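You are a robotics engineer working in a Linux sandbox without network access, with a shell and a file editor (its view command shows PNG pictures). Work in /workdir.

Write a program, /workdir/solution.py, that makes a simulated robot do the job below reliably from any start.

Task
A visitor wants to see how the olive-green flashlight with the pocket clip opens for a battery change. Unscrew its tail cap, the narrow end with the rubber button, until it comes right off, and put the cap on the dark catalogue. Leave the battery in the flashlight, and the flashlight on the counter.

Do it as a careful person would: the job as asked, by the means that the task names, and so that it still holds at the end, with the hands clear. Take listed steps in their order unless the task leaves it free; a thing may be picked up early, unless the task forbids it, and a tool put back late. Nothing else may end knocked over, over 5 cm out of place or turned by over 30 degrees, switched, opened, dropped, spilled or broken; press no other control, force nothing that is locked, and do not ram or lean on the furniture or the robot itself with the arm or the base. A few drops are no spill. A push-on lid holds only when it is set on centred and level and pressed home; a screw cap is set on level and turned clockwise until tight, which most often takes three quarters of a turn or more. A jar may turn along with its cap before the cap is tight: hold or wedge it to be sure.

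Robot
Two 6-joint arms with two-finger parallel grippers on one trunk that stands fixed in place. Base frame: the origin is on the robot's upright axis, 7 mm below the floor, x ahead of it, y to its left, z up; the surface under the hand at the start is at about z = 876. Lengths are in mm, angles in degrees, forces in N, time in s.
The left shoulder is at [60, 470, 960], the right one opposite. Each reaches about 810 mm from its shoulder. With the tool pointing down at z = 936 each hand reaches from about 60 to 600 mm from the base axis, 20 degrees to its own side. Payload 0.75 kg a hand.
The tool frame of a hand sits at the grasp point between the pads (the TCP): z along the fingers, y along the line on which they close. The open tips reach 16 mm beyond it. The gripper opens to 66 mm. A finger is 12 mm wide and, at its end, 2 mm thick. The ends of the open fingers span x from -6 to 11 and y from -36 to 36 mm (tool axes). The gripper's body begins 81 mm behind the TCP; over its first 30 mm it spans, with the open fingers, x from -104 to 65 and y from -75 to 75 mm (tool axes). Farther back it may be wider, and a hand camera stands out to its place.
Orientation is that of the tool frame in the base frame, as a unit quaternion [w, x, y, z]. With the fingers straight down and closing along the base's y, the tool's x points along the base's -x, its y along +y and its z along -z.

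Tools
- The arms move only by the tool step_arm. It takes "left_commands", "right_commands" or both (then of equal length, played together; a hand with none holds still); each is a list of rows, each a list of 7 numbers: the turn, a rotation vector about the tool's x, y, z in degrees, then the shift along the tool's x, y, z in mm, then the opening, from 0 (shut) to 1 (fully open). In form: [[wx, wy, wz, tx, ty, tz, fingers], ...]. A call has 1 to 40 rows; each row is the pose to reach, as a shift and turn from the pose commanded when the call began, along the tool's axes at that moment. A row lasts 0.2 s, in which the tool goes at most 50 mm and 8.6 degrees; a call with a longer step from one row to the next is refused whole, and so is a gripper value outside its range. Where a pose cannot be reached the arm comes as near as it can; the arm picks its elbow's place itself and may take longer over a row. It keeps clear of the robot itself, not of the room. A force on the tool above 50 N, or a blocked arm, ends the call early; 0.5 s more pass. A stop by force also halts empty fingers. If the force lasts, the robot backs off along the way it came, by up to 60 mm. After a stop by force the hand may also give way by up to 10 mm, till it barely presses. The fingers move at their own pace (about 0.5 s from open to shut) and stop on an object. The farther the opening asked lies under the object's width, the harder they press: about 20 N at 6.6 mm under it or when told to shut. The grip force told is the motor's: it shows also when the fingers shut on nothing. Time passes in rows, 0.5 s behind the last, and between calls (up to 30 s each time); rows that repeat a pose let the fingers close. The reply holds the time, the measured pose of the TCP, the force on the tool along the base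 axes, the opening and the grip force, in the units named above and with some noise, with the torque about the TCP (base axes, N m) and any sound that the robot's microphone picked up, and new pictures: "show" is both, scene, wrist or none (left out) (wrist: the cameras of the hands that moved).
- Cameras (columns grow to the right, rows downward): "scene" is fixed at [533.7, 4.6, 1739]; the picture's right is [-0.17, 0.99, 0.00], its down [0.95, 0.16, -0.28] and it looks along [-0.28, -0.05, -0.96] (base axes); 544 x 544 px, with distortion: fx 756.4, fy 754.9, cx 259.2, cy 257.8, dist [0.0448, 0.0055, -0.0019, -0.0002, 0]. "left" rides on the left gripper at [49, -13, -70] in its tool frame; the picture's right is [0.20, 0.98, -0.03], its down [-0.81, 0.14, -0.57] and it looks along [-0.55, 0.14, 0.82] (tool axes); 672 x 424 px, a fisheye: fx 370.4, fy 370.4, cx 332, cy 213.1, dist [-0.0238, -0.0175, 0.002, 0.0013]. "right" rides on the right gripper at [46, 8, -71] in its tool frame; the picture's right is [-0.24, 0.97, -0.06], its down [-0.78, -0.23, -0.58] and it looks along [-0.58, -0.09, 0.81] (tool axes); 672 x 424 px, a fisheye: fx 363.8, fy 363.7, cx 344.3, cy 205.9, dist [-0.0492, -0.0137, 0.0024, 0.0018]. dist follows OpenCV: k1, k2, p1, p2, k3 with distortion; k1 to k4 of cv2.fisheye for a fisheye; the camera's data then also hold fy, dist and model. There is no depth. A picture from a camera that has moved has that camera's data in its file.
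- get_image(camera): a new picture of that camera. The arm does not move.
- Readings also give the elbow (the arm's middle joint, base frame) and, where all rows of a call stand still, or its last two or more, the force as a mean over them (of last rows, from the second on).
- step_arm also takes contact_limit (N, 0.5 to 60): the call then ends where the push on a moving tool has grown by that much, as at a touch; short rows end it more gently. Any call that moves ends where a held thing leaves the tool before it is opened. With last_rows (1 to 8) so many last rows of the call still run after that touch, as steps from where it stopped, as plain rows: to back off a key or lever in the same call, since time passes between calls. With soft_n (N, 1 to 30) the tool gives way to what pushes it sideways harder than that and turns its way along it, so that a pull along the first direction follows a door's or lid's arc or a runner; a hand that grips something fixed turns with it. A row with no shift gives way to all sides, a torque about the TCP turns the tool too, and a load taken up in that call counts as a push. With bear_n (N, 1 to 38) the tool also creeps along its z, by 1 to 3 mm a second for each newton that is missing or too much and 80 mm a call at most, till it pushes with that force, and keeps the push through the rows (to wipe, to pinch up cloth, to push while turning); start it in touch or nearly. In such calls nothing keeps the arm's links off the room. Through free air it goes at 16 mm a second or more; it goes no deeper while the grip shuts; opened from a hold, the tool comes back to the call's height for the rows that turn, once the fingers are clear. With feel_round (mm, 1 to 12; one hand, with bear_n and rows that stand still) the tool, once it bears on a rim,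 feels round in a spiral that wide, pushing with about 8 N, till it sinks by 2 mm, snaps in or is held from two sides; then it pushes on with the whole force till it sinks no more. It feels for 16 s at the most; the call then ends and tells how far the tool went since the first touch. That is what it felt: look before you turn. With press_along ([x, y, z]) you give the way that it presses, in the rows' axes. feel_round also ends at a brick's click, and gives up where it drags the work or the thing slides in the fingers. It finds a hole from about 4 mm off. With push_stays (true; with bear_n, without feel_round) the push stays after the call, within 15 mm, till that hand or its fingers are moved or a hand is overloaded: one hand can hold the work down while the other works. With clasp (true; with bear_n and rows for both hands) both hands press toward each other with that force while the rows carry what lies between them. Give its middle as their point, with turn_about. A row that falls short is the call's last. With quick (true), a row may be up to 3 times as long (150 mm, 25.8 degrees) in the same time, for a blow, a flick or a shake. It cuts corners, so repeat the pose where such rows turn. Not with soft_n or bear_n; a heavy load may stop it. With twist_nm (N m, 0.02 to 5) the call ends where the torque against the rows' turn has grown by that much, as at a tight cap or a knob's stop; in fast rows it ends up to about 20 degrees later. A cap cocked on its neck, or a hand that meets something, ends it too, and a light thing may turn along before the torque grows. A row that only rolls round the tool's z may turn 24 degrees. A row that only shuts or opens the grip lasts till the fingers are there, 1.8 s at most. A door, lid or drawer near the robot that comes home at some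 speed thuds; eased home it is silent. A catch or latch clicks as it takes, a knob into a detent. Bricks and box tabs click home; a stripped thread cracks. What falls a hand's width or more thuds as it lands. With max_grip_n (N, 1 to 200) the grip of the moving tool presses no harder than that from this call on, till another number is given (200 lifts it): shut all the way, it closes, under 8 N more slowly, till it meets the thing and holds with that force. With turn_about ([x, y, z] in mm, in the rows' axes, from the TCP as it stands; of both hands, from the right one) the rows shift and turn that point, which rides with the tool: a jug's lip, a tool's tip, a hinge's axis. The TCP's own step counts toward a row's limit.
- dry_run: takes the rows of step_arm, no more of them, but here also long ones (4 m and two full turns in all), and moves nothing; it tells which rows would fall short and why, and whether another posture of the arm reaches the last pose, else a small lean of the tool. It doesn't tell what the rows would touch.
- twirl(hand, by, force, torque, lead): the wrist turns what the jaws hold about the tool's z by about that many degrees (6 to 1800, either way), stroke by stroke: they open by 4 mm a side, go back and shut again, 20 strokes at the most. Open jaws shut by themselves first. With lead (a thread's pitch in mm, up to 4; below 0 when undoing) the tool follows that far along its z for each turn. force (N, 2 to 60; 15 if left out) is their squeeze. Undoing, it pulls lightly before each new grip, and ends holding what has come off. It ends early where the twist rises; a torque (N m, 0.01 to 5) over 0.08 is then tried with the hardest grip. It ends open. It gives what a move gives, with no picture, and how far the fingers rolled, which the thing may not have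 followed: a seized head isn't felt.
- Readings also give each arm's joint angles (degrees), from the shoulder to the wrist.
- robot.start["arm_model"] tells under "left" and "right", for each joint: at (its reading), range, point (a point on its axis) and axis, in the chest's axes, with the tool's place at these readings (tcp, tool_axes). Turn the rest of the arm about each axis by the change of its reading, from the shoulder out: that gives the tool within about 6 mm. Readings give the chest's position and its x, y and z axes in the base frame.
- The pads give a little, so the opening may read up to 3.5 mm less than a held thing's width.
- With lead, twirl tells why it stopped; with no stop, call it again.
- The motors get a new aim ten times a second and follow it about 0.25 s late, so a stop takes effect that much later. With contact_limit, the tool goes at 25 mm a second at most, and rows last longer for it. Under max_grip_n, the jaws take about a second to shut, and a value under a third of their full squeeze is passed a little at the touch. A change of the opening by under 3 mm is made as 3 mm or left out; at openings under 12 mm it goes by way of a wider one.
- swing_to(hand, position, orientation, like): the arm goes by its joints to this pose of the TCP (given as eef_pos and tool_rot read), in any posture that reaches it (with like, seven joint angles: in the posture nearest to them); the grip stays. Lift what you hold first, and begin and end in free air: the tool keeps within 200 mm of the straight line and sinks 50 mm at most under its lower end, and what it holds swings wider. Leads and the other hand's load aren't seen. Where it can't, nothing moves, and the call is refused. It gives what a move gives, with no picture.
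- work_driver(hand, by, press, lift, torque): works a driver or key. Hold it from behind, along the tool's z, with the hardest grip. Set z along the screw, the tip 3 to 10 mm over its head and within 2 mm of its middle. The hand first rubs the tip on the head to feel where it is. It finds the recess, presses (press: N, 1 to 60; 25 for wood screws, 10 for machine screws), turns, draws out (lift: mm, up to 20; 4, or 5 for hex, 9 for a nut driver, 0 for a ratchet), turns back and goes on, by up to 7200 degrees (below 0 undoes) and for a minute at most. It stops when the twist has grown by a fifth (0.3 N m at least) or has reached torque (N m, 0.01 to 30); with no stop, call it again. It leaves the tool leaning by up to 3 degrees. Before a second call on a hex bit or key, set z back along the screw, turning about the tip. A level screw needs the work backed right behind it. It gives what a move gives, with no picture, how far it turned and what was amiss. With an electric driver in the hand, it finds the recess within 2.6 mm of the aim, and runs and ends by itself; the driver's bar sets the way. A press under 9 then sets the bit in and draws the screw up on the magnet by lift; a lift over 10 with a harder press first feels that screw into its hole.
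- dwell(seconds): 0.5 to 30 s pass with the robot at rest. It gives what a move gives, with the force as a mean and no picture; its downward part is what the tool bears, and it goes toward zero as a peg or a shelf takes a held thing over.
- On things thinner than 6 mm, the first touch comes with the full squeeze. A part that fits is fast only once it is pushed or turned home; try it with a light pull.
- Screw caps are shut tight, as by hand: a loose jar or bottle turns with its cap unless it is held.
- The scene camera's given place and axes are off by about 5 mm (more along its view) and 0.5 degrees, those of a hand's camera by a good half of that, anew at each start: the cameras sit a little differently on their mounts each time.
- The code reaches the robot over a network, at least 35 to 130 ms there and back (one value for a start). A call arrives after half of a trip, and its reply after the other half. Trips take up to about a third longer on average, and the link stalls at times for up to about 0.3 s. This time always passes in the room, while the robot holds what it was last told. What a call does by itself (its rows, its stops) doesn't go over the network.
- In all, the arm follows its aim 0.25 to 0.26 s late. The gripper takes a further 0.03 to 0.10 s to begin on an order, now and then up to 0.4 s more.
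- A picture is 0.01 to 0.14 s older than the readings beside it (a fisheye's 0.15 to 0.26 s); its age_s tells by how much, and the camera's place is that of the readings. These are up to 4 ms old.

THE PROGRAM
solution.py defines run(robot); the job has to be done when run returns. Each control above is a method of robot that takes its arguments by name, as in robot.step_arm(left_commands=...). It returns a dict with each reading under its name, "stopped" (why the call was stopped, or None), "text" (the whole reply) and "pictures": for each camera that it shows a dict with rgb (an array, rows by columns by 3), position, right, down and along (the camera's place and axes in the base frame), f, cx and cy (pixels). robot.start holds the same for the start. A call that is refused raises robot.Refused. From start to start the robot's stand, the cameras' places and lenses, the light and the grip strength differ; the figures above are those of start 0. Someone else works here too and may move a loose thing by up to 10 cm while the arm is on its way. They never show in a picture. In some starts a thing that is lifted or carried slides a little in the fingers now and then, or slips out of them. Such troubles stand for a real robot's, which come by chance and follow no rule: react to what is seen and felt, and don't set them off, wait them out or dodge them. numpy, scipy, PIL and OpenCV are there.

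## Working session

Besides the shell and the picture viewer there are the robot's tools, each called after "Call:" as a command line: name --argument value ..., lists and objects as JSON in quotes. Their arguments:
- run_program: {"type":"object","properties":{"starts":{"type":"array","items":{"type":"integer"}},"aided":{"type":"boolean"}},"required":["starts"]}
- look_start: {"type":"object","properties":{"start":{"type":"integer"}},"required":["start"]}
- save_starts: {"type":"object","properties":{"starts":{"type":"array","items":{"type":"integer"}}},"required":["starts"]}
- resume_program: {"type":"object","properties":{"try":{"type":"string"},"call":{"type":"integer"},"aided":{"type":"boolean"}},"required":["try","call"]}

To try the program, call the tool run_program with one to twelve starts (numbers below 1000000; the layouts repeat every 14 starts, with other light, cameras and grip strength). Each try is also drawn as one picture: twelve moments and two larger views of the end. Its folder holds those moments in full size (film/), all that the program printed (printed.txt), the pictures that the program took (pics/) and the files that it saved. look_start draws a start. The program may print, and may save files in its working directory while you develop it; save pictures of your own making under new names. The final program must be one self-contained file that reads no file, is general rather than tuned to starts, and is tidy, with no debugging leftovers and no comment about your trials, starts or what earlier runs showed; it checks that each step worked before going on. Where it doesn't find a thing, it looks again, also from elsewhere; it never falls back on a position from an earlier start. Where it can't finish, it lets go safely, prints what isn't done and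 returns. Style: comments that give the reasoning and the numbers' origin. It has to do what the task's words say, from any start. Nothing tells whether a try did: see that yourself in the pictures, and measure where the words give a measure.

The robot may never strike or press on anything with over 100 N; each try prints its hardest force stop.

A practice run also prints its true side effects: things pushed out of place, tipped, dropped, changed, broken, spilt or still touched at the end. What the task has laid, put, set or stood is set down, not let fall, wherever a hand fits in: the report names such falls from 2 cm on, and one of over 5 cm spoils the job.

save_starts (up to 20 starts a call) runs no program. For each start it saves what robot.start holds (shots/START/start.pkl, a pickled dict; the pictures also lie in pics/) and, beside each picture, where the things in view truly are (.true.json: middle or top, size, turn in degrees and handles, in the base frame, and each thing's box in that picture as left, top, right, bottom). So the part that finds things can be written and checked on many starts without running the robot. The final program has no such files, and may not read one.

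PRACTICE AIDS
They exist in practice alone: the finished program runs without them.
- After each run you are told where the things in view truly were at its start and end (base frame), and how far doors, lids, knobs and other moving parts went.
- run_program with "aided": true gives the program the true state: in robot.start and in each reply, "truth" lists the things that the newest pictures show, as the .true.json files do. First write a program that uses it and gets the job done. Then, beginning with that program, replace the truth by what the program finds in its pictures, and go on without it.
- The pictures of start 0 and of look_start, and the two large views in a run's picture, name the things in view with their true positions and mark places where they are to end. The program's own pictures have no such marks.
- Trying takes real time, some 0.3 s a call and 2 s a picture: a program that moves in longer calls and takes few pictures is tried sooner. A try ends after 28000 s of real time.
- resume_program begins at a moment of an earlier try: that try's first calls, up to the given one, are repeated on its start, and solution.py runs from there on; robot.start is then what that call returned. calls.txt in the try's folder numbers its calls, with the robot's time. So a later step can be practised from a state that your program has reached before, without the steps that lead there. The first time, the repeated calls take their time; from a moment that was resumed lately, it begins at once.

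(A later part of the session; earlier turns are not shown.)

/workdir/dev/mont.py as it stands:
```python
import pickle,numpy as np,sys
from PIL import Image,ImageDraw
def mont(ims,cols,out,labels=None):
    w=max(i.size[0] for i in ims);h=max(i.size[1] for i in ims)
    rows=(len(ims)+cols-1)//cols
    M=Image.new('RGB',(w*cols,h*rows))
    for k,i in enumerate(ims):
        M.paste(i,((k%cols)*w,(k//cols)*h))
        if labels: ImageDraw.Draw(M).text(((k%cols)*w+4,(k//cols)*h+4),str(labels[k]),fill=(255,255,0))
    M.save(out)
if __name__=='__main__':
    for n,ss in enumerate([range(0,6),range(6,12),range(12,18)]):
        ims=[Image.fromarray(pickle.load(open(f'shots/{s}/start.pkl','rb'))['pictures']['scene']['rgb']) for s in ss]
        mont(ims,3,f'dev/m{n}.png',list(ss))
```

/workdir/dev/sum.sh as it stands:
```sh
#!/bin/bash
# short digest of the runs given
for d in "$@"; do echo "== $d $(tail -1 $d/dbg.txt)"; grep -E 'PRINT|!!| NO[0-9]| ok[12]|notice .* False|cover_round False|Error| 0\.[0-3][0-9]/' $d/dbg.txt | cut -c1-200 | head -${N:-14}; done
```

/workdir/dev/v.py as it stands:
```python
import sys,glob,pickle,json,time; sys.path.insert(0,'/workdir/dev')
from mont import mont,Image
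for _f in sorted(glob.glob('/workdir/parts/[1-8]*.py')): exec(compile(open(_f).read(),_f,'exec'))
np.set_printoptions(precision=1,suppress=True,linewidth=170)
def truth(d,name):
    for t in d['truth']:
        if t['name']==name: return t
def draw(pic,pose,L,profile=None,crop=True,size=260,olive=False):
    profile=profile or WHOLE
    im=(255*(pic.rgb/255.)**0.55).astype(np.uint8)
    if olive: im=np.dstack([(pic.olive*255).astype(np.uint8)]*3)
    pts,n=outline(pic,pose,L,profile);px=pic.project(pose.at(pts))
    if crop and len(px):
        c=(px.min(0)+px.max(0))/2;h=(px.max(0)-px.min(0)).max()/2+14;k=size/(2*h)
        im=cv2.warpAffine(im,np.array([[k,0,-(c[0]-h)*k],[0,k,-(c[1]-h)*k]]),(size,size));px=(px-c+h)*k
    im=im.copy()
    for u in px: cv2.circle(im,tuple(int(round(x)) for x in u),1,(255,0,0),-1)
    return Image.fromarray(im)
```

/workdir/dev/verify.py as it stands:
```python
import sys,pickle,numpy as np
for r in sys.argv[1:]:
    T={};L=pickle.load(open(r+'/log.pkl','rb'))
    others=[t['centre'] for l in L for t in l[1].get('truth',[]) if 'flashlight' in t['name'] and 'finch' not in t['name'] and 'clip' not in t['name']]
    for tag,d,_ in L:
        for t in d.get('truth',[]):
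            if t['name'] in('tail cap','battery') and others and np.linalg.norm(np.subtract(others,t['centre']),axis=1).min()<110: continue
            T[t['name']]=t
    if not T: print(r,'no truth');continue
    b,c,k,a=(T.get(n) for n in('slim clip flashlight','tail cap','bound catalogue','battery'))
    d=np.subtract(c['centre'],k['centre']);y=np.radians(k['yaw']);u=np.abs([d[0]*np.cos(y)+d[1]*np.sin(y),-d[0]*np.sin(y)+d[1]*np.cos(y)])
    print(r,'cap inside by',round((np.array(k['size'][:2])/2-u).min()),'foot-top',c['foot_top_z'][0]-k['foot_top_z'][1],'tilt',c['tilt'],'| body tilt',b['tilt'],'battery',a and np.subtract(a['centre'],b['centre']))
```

Call:
run_program --starts '[2002,2003,2004,2005,2006,2007,2008,2009,2010,2011,2014,2015]' --aided true

```text
start 2002: the program ran to its end; ended at 450 s after 253 calls; force stops 0; side effects: none; picture: runs/026_start2002/film.png
truly, at the start (base frame, mm): slim clip flashlight middle [490.0, -44.0, 929.0], turned -14.0 degrees; finch flashlight tail switch middle [490.0, -44.0, 1008.0], slid to -0.0 (shut 0.0, open 2.0); tail cap middle [490.0, -44.0, 995.0], turned -14.0 degrees; finch flashlight pocket clip middle [487.0, -56.0, 956.0], turned to -0.0 degrees (shut 0.0, open 6.0); bound catalogue middle [437.0, -221.0, 880.0], turned -93.0 degrees; lid middle [502.0, -461.0, 1071.0], turned -103.0 degrees; water bottle middle [502.0, -461.0, 975.0], turned -103.0 degrees
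truly, at the end (base frame, mm): slim clip flashlight middle [491.0, -45.0, 929.0], turned -25.0 degrees; lid middle [502.0, -461.0, 1071.0], turned -103.0 degrees; lid middle [638.0, -369.0, 1071.0], turned -58.0 degrees
truly, parts that move: finch flashlight tail switch slides from 0 (shut) to 2 (open) mm: -0 at the start, -0 to -0 on the way, -0 at the end; finch flashlight pocket clip turns from 0 (shut) to 6 (open) degrees: -0 at the start, -0 to -0 on the way, -0 at the end; flashlights drawer slides from 0 (shut) to 353 (open) mm: 43.9 at the start, 43.9 to 43.9 on the way, 43.9 at the end; wren flashlight tail switch slides from 0 (shut) to 2 (open) mm: -0 at the start, -0 to -0 on the way, -0 at the end; kite flashlight pocket clip turns from 0 (shut) to 6 (open) degrees: -0 at the start, -0 to -0 on the way, -0 at the end; kite flashlight tail switch slides from 0 (shut) to 2 (open) mm: -0 at the start, -0 to -0 on the way, -0 at the end; tester contact arm turns from 0 (shut) to 100 (open) degrees: -0 at the start, -0 to -0 on the way, -0 at the end; vole flashlight tail switch slides from 0 (shut) to 2 (open) mm: -0 at the start, -0 to -0 on the way, -0 at the end
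Done.

start 2003: the program ran to its end; ended at 337 s after 164 calls; force stops 0; side effects: none; picture: runs/026_start2003/film.png
truly, at the start (base frame, mm): slim clip flashlight middle [578.0, 30.0, 921.0], turned 9.0 degrees; finch flashlight tail switch middle [578.0, 30.0, 1000.0], slid to -0.0 (shut 0.0, open 2.0); tail cap middle [578.0, 30.0, 987.0], turned 9.0 degrees; finch flashlight pocket clip middle [580.0, 17.0, 948.0], turned to -0.0 degrees (shut 0.0, open 6.0); bound catalogue middle [536.0, -143.0, 871.0], turned -87.0 degrees; water bottle middle [586.0, -335.0, 967.0], turned -152.0 degrees
truly, at the end (base frame, mm): slim clip flashlight middle [571.0, 36.0, 921.0], turned 24.0 degrees; lid middle [586.0, -335.0, 1063.0], turned -152.0 degrees
truly, parts that move: finch flashlight tail switch slides from 0 (shut) to 2 (open) mm: -0 at the start, -0 to -0 on the way, -0 at the end; finch flashlight pocket clip turns from 0 (shut) to 6 (open) degrees: -0 at the start, -0 to -0 on the way, -0 at the end; wren flashlight tail switch slides from 0 (shut) to 2 (open) mm: -0 at the start, -0 to -0 on the way, -0 at the end; kite flashlight pocket clip turns from 0 (shut) to 6 (open) degrees: -0 at the start, -0 to -0 on the way, -0 at the end; tester contact arm turns from 0 (shut) to 100 (open) degrees: -0 at the start, -0 to -0 on the way, -0 at the end; stoat flashlight tail switch slides from 0 (shut) to 2 (open) mm: -0 at the start, -0 to -0 on the way, -0 at the end
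Done.

start 2004: the program ran to its end; ended at 306 s after 156 calls; force stops 0; side effects: none; picture: runs/026_start2004/film.png
truly, at the start (base frame, mm): slim clip flashlight middle [118.0, 836.0, 1024.0], turned 82.0 degrees; lid middle [-37.0, 815.0, 1182.0], turned 130.0 degrees; finch flashlight tail switch middle [118.0, 836.0, 1112.0], slid to -0.0 (shut 0.0, open 3.0); tail cap middle [118.0, 836.0, 1097.0], turned 82.0 degrees; water bottle middle [-37.0, 815.0, 1075.0], turned 130.0 degrees; finch flashlight pocket clip middle [132.0, 834.0, 1054.0], turned to -0.0 degrees (shut 0.0, open 6.0); bound catalogue middle [286.0, 776.0, 969.0], turned -6.0 degrees; spec card middle [140.0, 1088.0, 1002.0], turned -4.0 degrees; spec card middle [-40.0, 1107.0, 1002.0], turned -5.0 degrees; slim fluted flashlight middle [139.0, 1156.0, 1063.0], turned -4.0 degrees
truly, at the end (base frame, mm): slim clip flashlight middle [114.0, 835.0, 1024.0], turned 88.0 degrees; finch flashlight tail switch middle [294.0, 787.0, 1001.0], slid to -0.0 (shut 0.0, open 3.0)
truly, parts that move: finch flashlight tail switch slides from 0 (shut) to 3 (open) mm: -0 at the start, -0 to -0 on the way, -0 at the end; finch flashlight pocket clip turns from 0 (shut) to 6 (open) degrees: -0 at the start, -0 to -0 on the way, -0 at the end; wren flashlight tail switch slides from 0 (shut) to 3 (open) mm: -0 at the start, -0 to -0 on the way, -0 at the end; stoat flashlight tail switch slides from 0 (shut) to 3 (open) mm: -0 at the start, -0 to -0 on the way, -0 at the end
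Done.

start 2005: the program ran to its end; ended at 379 s after 198 calls; force stops 0; side effects: none; picture: runs/026_start2005/film.png
truly, at the start (base frame, mm): slim clip flashlight middle [598.0, 116.0, 1050.0], turned -8.0 degrees; finch flashlight tail switch middle [598.0, 116.0, 1139.0], slid to -0.0 (shut 0.0, open 3.0); lid middle [620.0, 293.0, 1212.0], turned 159.0 degrees; tail cap middle [598.0, 116.0, 1124.0], turned -8.0 degrees; finch flashlight pocket clip middle [596.0, 102.0, 1080.0], turned to -0.0 degrees (shut 0.0, open 6.0); water bottle middle [620.0, 293.0, 1102.0], turned 159.0 degrees; battery tester middle [663.0, -611.0, 1038.0], turned -50.0 degrees; tester contact arm middle [704.0, -577.0, 1131.0], turned to -0.0 degrees (shut 0.0, open 100.0)
truly, at the end (base frame, mm): slim clip flashlight middle [601.0, 123.0, 1050.0], turned -17.0 degrees; lid middle [620.0, 293.0, 1212.0], turned 159.0 degrees; water bottle middle [620.0, 293.0, 1102.0], turned 159.0 degrees
truly, parts that move: finch flashlight tail switch slides from 0 (shut) to 3 (open) mm: -0 at the start, -0 to -0 on the way, -0 at the end; finch flashlight pocket clip turns from 0 (shut) to 6 (open) degrees: -0 at the start, -0 to -0 on the way, -0 at the end; tester contact arm turns from 0 (shut) to 100 (open) degrees: -0 at the start, -0 to -0 on the way, -0 at the end; wren flashlight tail switch slides from 0 (shut) to 3 (open) mm: -0 at the start, -0 to -0 on the way, -0 at the end; vole flashlight tail switch slides from 0 (shut) to 3 (open) mm: -0 at the start, -0 to -0 on the way, -0 at the end
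Done.

start 2006: the program ran to its end; ended at 290 s after 146 calls; force stops 0; side effects: none; picture: runs/026_start2006/film.png
truly, at the start (base frame, mm): slim clip flashlight middle [421.0, 761.0, 1055.0], turned 60.0 degrees
truly, at the end (base frame, mm): slim clip flashlight middle [424.0, 759.0, 1055.0], turned 87.0 degrees; lid middle [271.0, 856.0, 1218.0], turned -69.0 degrees; battery middle [424.0, 758.0, 1096.0], turned 93.0 degrees; finch flashlight pocket clip middle [438.0, 758.0, 1086.0], turned to -0.0 degrees (shut 0.0, open 6.0); water bottle middle [271.0, 856.0, 1108.0], turned -69.0 degrees; finch flashlight tail switch middle [567.0, 672.0, 1031.0], slid to -0.0 (shut 0.0, open 3.0); bound catalogue middle [537.0, 605.0, 998.0], turned -43.0 degrees; tail cap middle [567.0, 672.0, 1016.0], turned 15.0 degrees
truly, parts that move: finch flashlight tail switch slides from 0 (shut) to 3 (open) mm: -0 at the start, -0 to -0 on the way, -0 at the end; finch flashlight pocket clip turns from 0 (shut) to 6 (open) degrees: -0 at the start, -0 to -0 on the way, -0 at the end; wren flashlight tail switch slides from 0 (shut) to 3 (open) mm: -0 at the start, -0 to -0 on the way, -0 at the end; flashlights drawer slides from 0 (shut) to 407 (open) mm: 0 at the start, 0 to 0 on the way, 0 at the end
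Done.

start 2007: the program ran to its end; ended at 305 s after 152 calls; force stops 0; side effects: none; picture: runs/026_start2007/film.png
truly, at the start (base frame, mm): slim clip flashlight middle [147.0, -842.0, 1050.0], turned -77.0 degrees; finch flashlight tail switch middle [147.0, -842.0, 1140.0], slid to -0.0 (shut 0.0, open 3.0); tail cap middle [147.0, -842.0, 1125.0], turned -77.0 degrees; lid middle [277.0, -779.0, 1212.0], turned 12.0 degrees; lid middle [267.0, -645.0, 1212.0], turned 127.0 degrees; water bottle middle [277.0, -779.0, 1102.0], turned 12.0 degrees; water bottle middle [267.0, -645.0, 1102.0], turned 127.0 degrees; bound catalogue middle [-49.0, -829.0, 994.0], turned -174.0 degrees; tumbler middle [-292.0, -789.0, 1037.0], turned -79.0 degrees; spec card middle [163.0, -1109.0, 1028.0], turned -172.0 degrees
truly, at the end (base frame, mm): slim clip flashlight middle [144.0, -841.0, 1050.0], turned -64.0 degrees; lid middle [267.0, -645.0, 1212.0], turned 127.0 degrees; lid middle [277.0, -779.0, 1212.0], turned 12.0 degrees; water bottle middle [267.0, -645.0, 1102.0], turned 127.0 degrees; water bottle middle [277.0, -779.0, 1102.0], turned 12.0 degrees; battery middle [145.0, -840.0, 1091.0], turned -61.0 degrees; finch flashlight pocket clip middle [132.0, -847.0, 1080.0], turned to -0.0 degrees (shut 0.0, open 6.0)
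truly, parts that move: finch flashlight tail switch slides from 0 (shut) to 3 (open) mm: -0 at the start, -0 to -0 on the way, -0 at the end; finch flashlight pocket clip turns from 0 (shut) to 6 (open) degrees: -0 at the start, -0 to -0 on the way, -0 at the end; wren flashlight tail switch slides from 0 (shut) to 3 (open) mm: -0 at the start, -0 to -0 on the way, -0 at the end
Done.

start 2008: the program ran to its end; ended at 290 s after 158 calls; force stops 0; side effects: none; picture: runs/026_start2008/film.png
truly, at the start (base frame, mm): slim clip flashlight middle [530.0, 505.0, 1056.0], turned -16.0 degrees; order card middle [356.0, -550.0, 996.0], turned -86.0 degrees; rubber stamp middle [493.0, -614.0, 1037.0], turned -90.0 degrees; mug middle [372.0, 682.0, 1046.0], turned -127.0 degrees; pen middle [334.0, -762.0, 1001.0], turned -65.0 degrees; ink pad middle [444.0, -752.0, 1003.0], turned -90.0 degrees; lid middle [531.0, 712.0, 1218.0], turned -116.0 degrees; ink pad lid middle [519.0, -752.0, 1006.0], turned to 180.0 degrees (shut 0.0, open 180.0); battery middle [647.0, -598.0, 1036.0], turned 180.0 degrees; water bottle middle [531.0, 712.0, 1108.0], turned -116.0 degrees; battery middle [647.0, -651.0, 1036.0], turned 180.0 degrees; lumen meter zero key middle [711.0, -499.0, 1063.0], slid to -0.0 (shut 0.0, open 2.0); lumen meter power key middle [711.0, -368.0, 1063.0], slid to -0.0 (shut 0.0, open 2.0); battery middle [647.0, -704.0, 1036.0], turned 180.0 degrees; finch flashlight tail switch middle [530.0, 505.0, 1146.0], slid to -0.0 (shut 0.0, open 3.0); tail cap middle [530.0, 505.0, 1131.0], turned -16.0 degrees
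truly, at the end (base frame, mm): slim clip flashlight middle [531.0, 504.0, 1056.0], turned -38.0 degrees; finch flashlight pocket clip middle [522.0, 493.0, 1087.0], turned to -0.0 degrees (shut 0.0, open 6.0); battery middle [531.0, 504.0, 1097.0], turned -24.0 degrees; finch flashlight tail switch middle [449.0, 316.0, 1032.0], slid to -0.0 (shut 0.0, open 3.0); tail cap middle [449.0, 316.0, 1017.0], turned -69.0 degrees; bound catalogue middle [495.0, 321.0, 1000.0], turned -90.0 degrees; lid middle [531.0, 712.0, 1218.0], turned -116.0 degrees; order card middle [356.0, -550.0, 996.0], turned -86.0 degrees
truly, parts that move: ink pad lid turns from 0 (shut) to 180 (open) degrees: 180 at the start, 180 to 180 on the way, 180 at the end; lumen meter zero key slides from 0 (shut) to 2 (open) mm: -0 at the start, -0 to -0 on the way, -0 at the end; lumen meter power key slides from 0 (shut) to 2 (open) mm: -0 at the start, -0 to -0 on the way, -0 at the end; finch flashlight tail switch slides from 0 (shut) to 3 (open) mm: -0 at the start, -0 to -0 on the way, -0 at the end; finch flashlight pocket clip turns from 0 (shut) to 6 (open) degrees: -0 at the start, -0 to -0 on the way, -0 at the end; wren flashlight tail switch slides from 0 (shut) to 3 (open) mm: -0 at the start, -0 to -0 on the way, -0 at the end
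Done.

start 2009: the program ran to its end; ended at 320 s after 157 calls; force stops 0; side effects: none; picture: runs/026_start2009/film.png
truly, at the start (base frame, mm): slim clip flashlight middle [520.0, 31.0, 914.0], turned 13.0 degrees; finch flashlight tail switch middle [520.0, 31.0, 993.0], slid to -0.0 (shut 0.0, open 2.0); tail cap middle [520.0, 31.0, 980.0], turned 13.0 degrees; finch flashlight pocket clip middle [523.0, 18.0, 941.0], turned to -0.0 degrees (shut 0.0, open 6.0); bound catalogue middle [483.0, -140.0, 865.0], turned -88.0 degrees; lid middle [662.0, 50.0, 1056.0], turned 71.0 degrees; water bottle middle [662.0, 50.0, 960.0], turned 71.0 degrees
truly, at the end (base frame, mm): slim clip flashlight middle [516.0, 35.0, 914.0], turned 31.0 degrees
truly, parts that move: finch flashlight tail switch slides from 0 (shut) to 2 (open) mm: -0 at the start, -0 to -0 on the way, -0 at the end; finch flashlight pocket clip turns from 0 (shut) to 6 (open) degrees: -0 at the start, -0 to -0 on the way, -0 at the end; heron flashlight tail switch slides from 0 (shut) to 2 (open) mm: -0 at the start, -0 to -0 on the way, -0 at the end; wren flashlight tail switch slides from 0 (shut) to 2 (open) mm: -0 at the start, -0 to -0 on the way, -0 at the end; tester contact arm turns from 0 (shut) to 100 (open) degrees: -0 at the start, -0 to -0 on the way, -0 at the end; stoat flashlight tail switch slides from 0 (shut) to 2 (open) mm: -0 at the start, -0 to -0 on the way, -0 at the end
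Done.

start 2010: the program ran to its end; ended at 305 s after 152 calls; force stops 0; side effects: none; picture: runs/026_start2010/film.png
truly, at the start (base frame, mm): slim clip flashlight middle [155.0, -844.0, 1045.0], turned -101.0 degrees; finch flashlight tail switch middle [155.0, -844.0, 1133.0], slid to -0.0 (shut 0.0, open 3.0); tail cap middle [155.0, -844.0, 1118.0], turned -101.0 degrees; finch flashlight pocket clip middle [141.0, -842.0, 1075.0], turned to -0.0 degrees (shut 0.0, open 6.0); bound catalogue middle [-43.0, -812.0, 989.0], turned -176.0 degrees; tumbler middle [234.0, -666.0, 1032.0], turned 144.0 degrees; spec card middle [159.0, -1094.0, 1023.0], turned -173.0 degrees; spec card middle [-25.0, -1125.0, 1023.0], turned -172.0 degrees
truly, at the end (base frame, mm): slim clip flashlight middle [165.0, -845.0, 1045.0], turned -109.0 degrees; tumbler middle [234.0, -666.0, 1032.0], turned 144.0 degrees; battery middle [165.0, -844.0, 1085.0], turned -104.0 degrees
truly, parts that move: finch flashlight tail switch slides from 0 (shut) to 3 (open) mm: -0 at the start, -0 to -0 on the way, -0 at the end; finch flashlight pocket clip turns from 0 (shut) to 6 (open) degrees: -0 at the start, -0 to -0 on the way, -0 at the end; heron flashlight tail switch slides from 0 (shut) to 3 (open) mm: -0 at the start, -0 to -0 on the way, -0 at the end; stoat flashlight tail switch slides from 0 (shut) to 3 (open) mm: -0 at the start, -0 to -0 on the way, -0 at the end; flashlights drawer slides from 0 (shut) to 399 (open) mm: 0 at the start, 0 to 0 on the way, 0 at the end
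Done.

start 2011: the program ran to its end; ended at 305 s after 165 calls; force stops 0; side effects: none; picture: runs/026_start2011/film.png
truly, at the start (base frame, mm): slim clip flashlight middle [542.0, -502.0, 1056.0], turned -11.0 degrees; bound catalogue middle [480.0, -672.0, 1000.0], turned -96.0 degrees
truly, at the end (base frame, mm): slim clip flashlight middle [541.0, -496.0, 1056.0], turned -7.0 degrees; battery middle [540.0, -496.0, 1096.0], turned -15.0 degrees; finch flashlight pocket clip middle [539.0, -510.0, 1086.0], turned to -0.0 degrees (shut 0.0, open 6.0); finch flashlight tail switch middle [507.0, -690.0, 1033.0], slid to -0.0 (shut 0.0, open 3.0); tail cap middle [507.0, -690.0, 1018.0], turned -39.0 degrees; bound catalogue middle [480.0, -672.0, 1000.0], turned -96.0 degrees; lid middle [717.0, -507.0, 1217.0], turned 118.0 degrees
truly, parts that move: finch flashlight tail switch slides from 0 (shut) to 3 (open) mm: -0 at the start, -0 to -0 on the way, -0 at the end; finch flashlight pocket clip turns from 0 (shut) to 6 (open) degrees: -0 at the start, -0 to -0 on the way, -0 at the end; wren flashlight tail switch slides from 0 (shut) to 3 (open) mm: -0 at the start, -0 to -0 on the way, -0 at the end; stoat flashlight tail switch slides from 0 (shut) to 3 (open) mm: -0 at the start, -0 to -0 on the way, -0 at the end
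Done.

start 2014: the program ran to its end; ended at 397 s after 210 calls; force stops 0; side effects: none; picture: runs/026_start2014/film.png
truly, at the start (base frame, mm): slim clip flashlight middle [547.0, -66.0, 953.0], turned -23.0 degrees; finch flashlight tail switch middle [547.0, -66.0, 1034.0], slid to -0.0 (shut 0.0, open 2.0); tail cap middle [547.0, -66.0, 1021.0], turned -23.0 degrees; finch flashlight pocket clip middle [542.0, -78.0, 981.0], turned to -0.0 degrees (shut 0.0, open 6.0); bound catalogue middle [481.0, -227.0, 902.0], turned -96.0 degrees; lid middle [685.0, -68.0, 1099.0], turned 80.0 degrees
truly, at the end (base frame, mm): slim clip flashlight middle [543.0, -65.0, 953.0], turned -33.0 degrees; lid middle [508.0, -493.0, 1099.0], turned -63.0 degrees
truly, parts that move: finch flashlight tail switch slides from 0 (shut) to 2 (open) mm: -0 at the start, -0 to -0 on the way, -0 at the end; finch flashlight pocket clip turns from 0 (shut) to 6 (open) degrees: -0 at the start, -0 to -0 on the way, -0 at the end; wren flashlight tail switch slides from 0 (shut) to 2 (open) mm: -0 at the start, -0 to -0 on the way, -0 at the end; kite flashlight pocket clip turns from 0 (shut) to 6 (open) degrees: -0 at the start, -0 to -0 on the way, -0 at the end
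Done.

start 2015: the program ran to its end; ended at 325 s after 168 calls; force stops 0; side effects: none; picture: runs/026_start2015/film.png
truly, at the start (base frame, mm): slim clip flashlight middle [544.0, -72.0, 933.0], turned -4.0 degrees; finch flashlight tail switch middle [544.0, -72.0, 1012.0], slid to -0.0 (shut 0.0, open 2.0); tail cap middle [544.0, -72.0, 999.0], turned -4.0 degrees; finch flashlight pocket clip middle [543.0, -84.0, 960.0], turned to -0.0 degrees (shut 0.0, open 6.0); bound catalogue middle [495.0, -227.0, 884.0], turned -95.0 degrees
truly, at the end (base frame, mm): slim clip flashlight middle [548.0, -79.0, 933.0], turned -7.0 degrees
truly, parts that move: finch flashlight tail switch slides from 0 (shut) to 2 (open) mm: -0 at the start, -0 to -0 on the way, -0 at the end; finch flashlight pocket clip turns from 0 (shut) to 6 (open) degrees: -0 at the start, -0 to -0 on the way, -0 at the end; wren flashlight tail switch slides from 0 (shut) to 2 (open) mm: -0 at the start, -0 to -0 on the way, -0 at the end
Done.
```

```bash
cd /workdir && dev/sum.sh runs/026* && python dev/verify.py runs/026*; for d in runs/026*; do echo $d $(grep -c 'fingers . 0 ' $d/dbg.txt) $(grep -E '^\[[0-9]+ [0-9]+s\] [A-Z_]+$' $d/dbg.txt | grep -v SEARCH | awk '{print tolower($3)}' | tr '\n' ' '); done
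```

```text
== runs/026_start2002 [253 450s] real 707 cpu 49
[109 234s]   see#19 r cap ok1 0.88/0.98 inn [0 0 -7 -17 -2] L 128.1 tilt 27 err [1 0 2] 30
[253 450s] PRINT Done.
== runs/026_start2003 [164 337s] real 532 cpu 30
[47 86s]   see#6 r fla ok1 0.56/0.69 inn [2 8 2 4 -2] L 131.3 tilt 1 err [-2 7 -7] 1
[49 92s]   see#7 r fla ok1 0.52/0.72 inn [-1 5 2 4 -2] L 131.8 tilt 22 err [-2 8 -3] 23
[52 102s]   see#8 l fla ok2 0.39/0.45 inn [-9 -16 18 -7 4] L 130.8 tilt 21 err [-2 5 0] 23
[57 109s]   see#9 l fla ok2 0.40/0.43 inn [-3 -11 0 2 -1] L 130.6 tilt 22 err [0 2 1] 23
[60 113s]   see#10 l fla NO0 0.30/0.38 inn [1 -2 -1 0 0] L 130.6 tilt 22 err [0 3 1] 23
[139 291s]   see#24 l fla ok1 0.63/0.42 inn [0 -2 -5 2 -2] L 130.7 tilt 25 err [1 -2 -4] 23
[140 291s]   see#25 r fla ok1 0.54/0.70 inn [-3 10 7 -1 1] L 130.9 tilt 24 err [1 1 -1] 23
[164 337s] PRINT Done.
== runs/026_start2004 [156 306s] real 517 cpu 31
[52 98s]   see#8 r fla ok1 0.71/0.61 inn [-7 -1 6 -2 -2] L 142.2 tilt 33 err [5 3 8] 32
[60 107s]   see#10 r fla ok1 0.59/0.47 inn [1 0 -2 0 -3] L 142.7 tilt 34 err [5 3 11] 32
[136 266s]   see#25 l fla ok0 0.39/0.50 inn [2 -2 0 -1 1] L 143.2 tilt 34 err [7 4 12] 32
[156 306s] PRINT Done.
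== runs/026_start2005 [198 378s] real 613 cpu 31
[125 252s]   see#20 l fla NO0 0.00/0.40 inn [-1 0 2 0 1] L 146.6 tilt 34 err [-4 5 0] 34
[198 378s] PRINT Done.
== runs/026_start2006 [146 290s] real 503 cpu 27
[146 290s] PRINT Done.
== runs/026_start2007 [152 305s] real 513 cpu 28
[152 305s] PRINT Done.
== runs/026_start2008 [158 290s] real 490 cpu 27
[125 238s]   see#22 l fla ok0 0.38/0.55 inn [0 1 2 0 1] L 144.0 tilt 38 err [-5 -1 7] 37
[127 241s]   see#23 l fla ok1 0.59/0.67 inn [3 -3 -6 -1 1] L 144.3 tilt 37 err [-4 -1 4] 37
[158 290s] PRINT Done.
== runs/026_start2009 [157 320s] real 529 cpu 30
[157 320s] PRINT Done.
== runs/026_start2010 [152 305s] real 498 cpu 23
[152 305s] PRINT Done.
== runs/026_start2011 [165 305s] real 516 cpu 29
[56 94s]   see#10 l fla NO0 0.42/0.30 inn [0 0 -1 0 0] L 147.0 tilt 34 err [-4 3 0] 34
[165 305s] PRINT Done.
== runs/026_start2014 [210 397s] real 656 cpu 44
[54 97s]   see#10 l fla ok0 0.38/0.61 inn [1 1 0 0 -1] L 134.6 tilt 25 err [3 -2 1] 24
[210 397s] PRINT Done.
== runs/026_start2015 [168 325s] real 519 cpu 30
[141 282s]   see#24 l fla ok1 0.65/0.54 inn [2 -5 1 1 -6] L 131.8 tilt 28 err [7 4 0] 25
[168 325s] PRINT Done.
runs/026_start2002 cap inside by 61 foot-top 0.0 tilt 0 | body tilt 0 battery [-1.  0. 36.]
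runs/026_start2003 cap inside by 39 foot-top 0.0 tilt 0 | body tilt 0 battery [ 0. -1. 36.]
runs/026_start2004 cap inside by 73 foot-top 0.0 tilt 0 | body tilt 0 battery [ 0. -1. 40.]
runs/026_start2005 cap inside by 36 foot-top 0.0 tilt 0 | body tilt 0 battery [-1.  0. 40.]
runs/026_start2006 cap inside by 52 foot-top 0.0 tilt 0 | body tilt 0 battery [ 0. -1. 41.]
runs/026_start2007 cap inside by 57 foot-top 0.0 tilt 0 | body tilt 0 battery [ 1.  1. 41.]
runs/026_start2008 cap inside by 72 foot-top 0.0 tilt 0 | body tilt 0 battery [ 0.  0. 41.]
runs/026_start2009 cap inside by 45 foot-top 0.0 tilt 0 | body tilt 0 battery [ 0.  0. 36.]
runs/026_start2010 cap inside by 68 foot-top 0.0 tilt 0 | body tilt 0 battery [ 0.  1. 40.]
runs/026_start2011 cap inside by 67 foot-top 0.0 tilt 0 | body tilt 0 battery [-1.  0. 40.]
runs/026_start2014 cap inside by 30 foot-top 0.0 tilt 0 | body tilt 0 battery [ 0.  0. 37.]
runs/026_start2015 cap inside by 39 foot-top 0.0 tilt 0 | body tilt 0 battery [-1.  0. 36.]
runs/026_start2002 8 survey confirm fetch pass_on unscrew lay_cap set_down take_back stand set_down check fetch_cap lay_cap set_down check fetch_cap lay_cap set_down check withdraw
runs/026_start2003 6 survey confirm fetch pass_on unscrew lay_cap set_down take_back stand set_down check withdraw
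runs/026_start2004 6 survey confirm fetch pass_on unscrew lay_cap set_down take_back stand set_down check withdraw
runs/026_start2005 7 survey confirm fetch pass_on unscrew lay_cap set_down take_back stand set_down check withdraw
runs/026_start2006 6 survey confirm fetch pass_on unscrew lay_cap set_down take_back stand set_down check withdraw
runs/026_start2007 6 survey confirm fetch pass_on unscrew lay_cap set_down take_back stand set_down check withdraw
runs/026_start2008 6 survey confirm fetch pass_on unscrew lay_cap set_down take_back stand set_down check withdraw
runs/026_start2009 6 survey confirm fetch pass_on unscrew lay_cap set_down take_back stand set_down check withdraw
runs/026_start2010 6 survey confirm fetch pass_on unscrew lay_cap set_down take_back stand set_down check withdraw
runs/026_start2011 6 survey confirm fetch pass_on unscrew lay_cap set_down take_back stand set_down check withdraw
runs/026_start2014 7 survey confirm fetch pass_on unscrew lay_cap set_down take_back stand set_down check fetch_cap lay_cap set_down check withdraw
runs/026_start2015 6 survey confirm fetch pass_on unscrew lay_cap set_down take_back stand set_down check withdraw
```

```bash
cd /workdir && for d in runs/026_start2002 runs/026_start2014; do echo == $d; sed -n '/LAY_CAP/,$p' $d/dbg.txt | grep -E 'LAY_CAP|CHECK|FETCH_CAP|cap|cover_round|landing|grip|fingers . 0' | cut -c1-150; done; cat dev/show.py
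```

```text
== runs/026_start2002
[96 201s] LAY_CAP
[96 201s]  landing r [447 -222 904] cost 1.4 lean 0
[109 234s]   see#19 r cap ok1 0.88/0.98 inn [0 0 -7 -17 -2] L 128.1 tilt 27 err [1 0 2] 30
[109 234s]  landing r [465 -212 909] cost 1.0 lean 15
[111 238s]   see#20 r cap ok0 0.76/0.85 inn [0 0 -1 -1 0] L 128.3 tilt 1 err [2 -2 5] 4
[111 238s]   cover_round True 33 [464.1 -217 885.2]
[123 252s]   see#21 r cap ok0 0.94/0.99 inn [0 1 2 1 0] L 128.5 tilt 1 err [2 -3 6] 0
[125 262s]  grip r cost 0.4 lean 20 az 135
[133 273s]   fingers r 0 -> 20.2 F [-8.3 -10.9 -4.7]
[140 286s]  landing r [493 -45 977] cost 0.6 lean 18
[160 310s] CHECK
[164 316s]   see#29 r cap ok0 0.67/0.55 inn [-1 -3 -1 0 0] L 128.7 tilt 1 err [3 -2 4] 0
[164 316s]   notice cap True [464 -217 900] [0 0 1]
[164 316s] FETCH_CAP
[164 316s]  landing l [439 -230 903] cost 350.6 lean 24
[164 316s]  landing r [443 -251 905] cost 1.5 lean 0
[166 319s]   see#30 r cap ok0 0.56/0.43 inn [0 2 1 -1 0] L 128.8 tilt 1 err [3 -2 5] 0
[166 319s]   notice cap True [464 -217 901] [0 0 1]
[170 326s]   see#31 r cap ok0 0.93/0.78 inn [1 1 -1 -1 0] L 128.8 tilt 1 err [4 -2 4] 0
[172 331s]   see#32 r cap ok0 0.95/0.61 inn [0 0 -1 0 0] L 128.8 tilt 1 err [4 -2 4] 0
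[174 334s]   see#33 r cap ok0 0.89/0.75 inn [0 0 0 0 0] L 128.8 tilt 1 err [4 -2 4] 0
[176 337s]   see#34 r cap ok0 0.92/0.76 inn [0 0 -1 0 0] L 128.9 tilt 1 err [4 -2 4] 0
[186 349s]   fingers r 0 -> 22.1 F [3.4 0.4 24.4]
[188 352s]   see#35 r cap ok0 0.67/0.76 inn [0 2 -1 -1 0] L 128.9 tilt 1 err [3 -2 5] 1
[188 352s] LAY_CAP
[190 355s]   see#36 r cap ok0 0.75/0.74 inn [1 1 -1 -1 0] L 129.0 tilt 11 err [2 -2 5] 10
[190 355s]  landing r [434 -235 900] cost 1.7 lean 9
[192 359s]   see#37 r cap ok0 0.70/0.72 inn [0 1 -1 0 0] L 129.0 tilt 3 err [4 -2 4] 3
[192 359s]   cover_round True 50 [434.1 -234 885.1]
[204 374s]   see#38 r cap ok0 0.96/0.88 inn [0 0 0 -1 0] L 129.0 tilt 0 err [4 -2 4] 0
[204 374s] CHECK
[208 381s]   see#40 r cap ok0 0.52/0.47 inn [-3 -3 -3 0 0] L 129.1 tilt 1 err [4 -3 2] 0
[208 381s]   notice cap True [434 -233 898] [0 0 1]
[208 381s] FETCH_CAP
[208 381s]  landing l [386 -182 903] cost 169.0 lean 24
[208 381s]  landing r [417 -189 905] cost 1.5 lean 1
[210 383s]   see#41 r cap ok0 0.44/0.41 inn [1 2 1 -1 2] L 129.1 tilt 0 err [4 -3 2] 0
[210 383s]   notice cap True [434 -233 898] [0 0 1]
[214 392s]   see#42 r cap ok0 0.99/0.66 inn [1 2 1 0 0] L 129.2 tilt 1 err [5 -2 1] 0
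[216 396s]   see#43 r cap ok0 0.98/0.77 inn [0 0 0 0 0] L 129.2 tilt 1 err [5 -2 1] 0
[218 399s]   see#44 r cap ok0 0.96/0.72 inn [0 0 1 0 0] L 129.2 tilt 1 err [5 -2 1] 0
[220 402s]   see#45 r cap ok0 0.92/0.80 inn [0 0 -1 0 0] L 129.3 tilt 1 err [5 -2 0] 0
[230 414s]   fingers r 0 -> 22.1 F [0.2 -2.4 42.6]
[232 417s]   see#46 r cap ok0 0.75/0.84 inn [0 1 0 1 0] L 129.4 tilt 1 err [5 -2 0] 2
[232 417s] LAY_CAP
[234 420s]   see#47 r cap ok0 0.80/0.86 inn [0 0 0 0 0] L 129.4 tilt 15 err [5 0 1] 16
[234 420s]  landing r [423 -208 901] cost 1.6 lean 10
[236 423s]   see#48 r cap ok0 0.77/0.78 inn [0 0 0 1 0] L 129.4 tilt 4 err [5 -2 0] 4
[236 423s]   cover_round True 61 [423.1 -208 885.1]
[248 439s]   see#49 r cap ok0 0.98/0.80 inn [0 0 0 1 0] L 129.3 tilt 2 err [5 -2 0] 0
[248 439s] CHECK
[252 445s]   see#51 r cap ok0 0.78/0.74 inn [-2 -4 0 1 0] L 129.3 tilt 2 err [5 -5 -1] 0
[252 445s]   notice cap True [423 -212 895] [0 0 1]
== runs/026_start2014
[106 218s] LAY_CAP
[106 218s]  landing r [466 -237 919] cost 1.3 lean 0
[109 227s]   see#19 r cap ok0 0.66/0.50 inn [0 0 0 0 1] L 134.6 tilt 14 err [2 -1 0] 14
[109 227s]  landing r [547 -203 919] cost 3.6 lean 12
[111 232s]   see#20 r cap ok0 0.72/0.58 inn [0 0 0 0 0] L 134.6 tilt 13 err [0 -2 0] 13
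[111 232s]   cover_round True 29 [550.5 -201.1 898.8]
[122 246s]   see#21 r cap ok0 0.82/0.65 inn [0 0 0 3 -10] L 134.5 tilt 6 err [1 -1 -1] 0
[124 256s]  grip r cost 1.7 lean 35 az 128
[133 269s]   fingers r 0 -> 20.5 F [11.1 4.7 3.5]
[140 280s]  landing r [551 -67 992] cost 1.6 lean 33
[155 302s] CHECK
[159 308s]   see#29 r cap ok0 0.91/0.57 inn [0 -1 3 3 -4] L 134.8 tilt 4 err [2 -2 1] 0
[159 308s]   notice cap True [552 -201 919] [-0.1 0 1]
[159 308s] FETCH_CAP
[159 308s]  landing l [466 -247 917] cost 449.7 lean 24
[159 308s]  landing r [469 -254 918] cost 1.2 lean 0
[161 311s]   see#30 r cap ok0 0.81/0.58 inn [0 2 2 1 -2] L 135.0 tilt 3 err [2 -2 1] 0
[161 311s]   notice cap True [552 -201 919] [-0.1 0 1]
[165 320s]   see#31 r cap ok0 0.63/0.64 inn [0 -1 1 0 -1] L 135.0 tilt 3 err [2 -2 1] 0
[167 324s]   see#32 r cap ok0 0.48/0.53 inn [-1 -1 0 0 -1] L 135.0 tilt 3 err [2 -2 1] 0
[169 327s]   see#33 r cap ok0 0.60/0.61 inn [0 0 -1 0 -1] L 135.0 tilt 3 err [2 -2 1] 0
[171 330s]   see#34 r cap ok0 0.53/0.50 inn [1 0 1 0 0] L 135.0 tilt 3 err [3 -2 1] 0
[181 342s]   fingers r 0 -> 22.7 F [0 1.2 24.4]
[183 346s]   see#35 r cap ok0 0.60/0.52 inn [4 5 -1 0 0] L 135.2 tilt 1 err [-1 -6 2] 2
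[183 346s] LAY_CAP
[193 370s]   see#36 r cap ok0 0.62/0.75 inn [2 1 -1 0 0] L 135.2 tilt 33 err [1 -2 3] 35
[193 370s]  landing r [554 -213 914] cost 2.2 lean 34
[195 374s]   see#37 r cap ok0 0.53/0.60 inn [1 2 -1 0 0] L 135.3 tilt 2 err [1 -5 2] 2
[195 374s]   cover_round True 49 [554.5 -212.2 898.9]
[205 386s]   see#38 r cap ok0 0.66/0.61 inn [-2 6 -1 2 -3] L 135.2 tilt 2 err [2 -6 2] 0
[205 386s] CHECK
[209 393s]   see#40 r cap ok0 0.62/0.64 inn [1 1 0 -1 -1] L 135.2 tilt 2 err [2 -6 2] 0
[209 393s]   notice cap True [554 -207 920] [0 0 1]
import sys; sys.path.insert(0,'dev')
from mont import *
L=pickle.load(open(sys.argv[1]+'/log.pkl','rb'))
sel=[int(x) for x in sys.argv[2:]] or range(len(L))
ims=[];lab=[]
for i in sel:
    tag,d=L[i][:2]
    for cam,c in d['pictures'].items():
        im=Image.fromarray((255*(c['rgb']/255.)**0.7).astype(np.uint8));im.thumbnail((560,354))
        ims.append(im);lab.append(f'{i} {cam} {tag}')
mont(ims,3 if len(ims)>4 else 2,'dev/m0.png',lab)
```

```bash
cd /workdir && cat dev/replay.py && python dev/show.py runs/026_start2002 28 29 32 42 53 64 && cp dev/m0.png dev/m1.png && python dev/show.py runs/026_start2014 27 28 38 45 46 48
```

```text
exec(open('/workdir/dev/v.py').read())
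class Canned(Camera):
    def __init__(s,data,casts=None): s.data=data;s.casts=[] if casts is None else [np.median(casts,0)]*5
    def shoot(s): return s.data
def sights(run):
    L=pickle.load(open(run+'/log.pkl','rb'));S=pickle.load(open(run+'/sights.pkl','rb'))
    for i,s in enumerate(S):
        (cam,c),=L[s[0]][1]['pictures'].items();m=s[4]
        def pic(c=c,m=m):
            p=Picture(Canned(c,m['casts']));p.pose=Pose(*m['cam']);p.rgb=c['rgb'];return p
        yield i,pic,m,s
```

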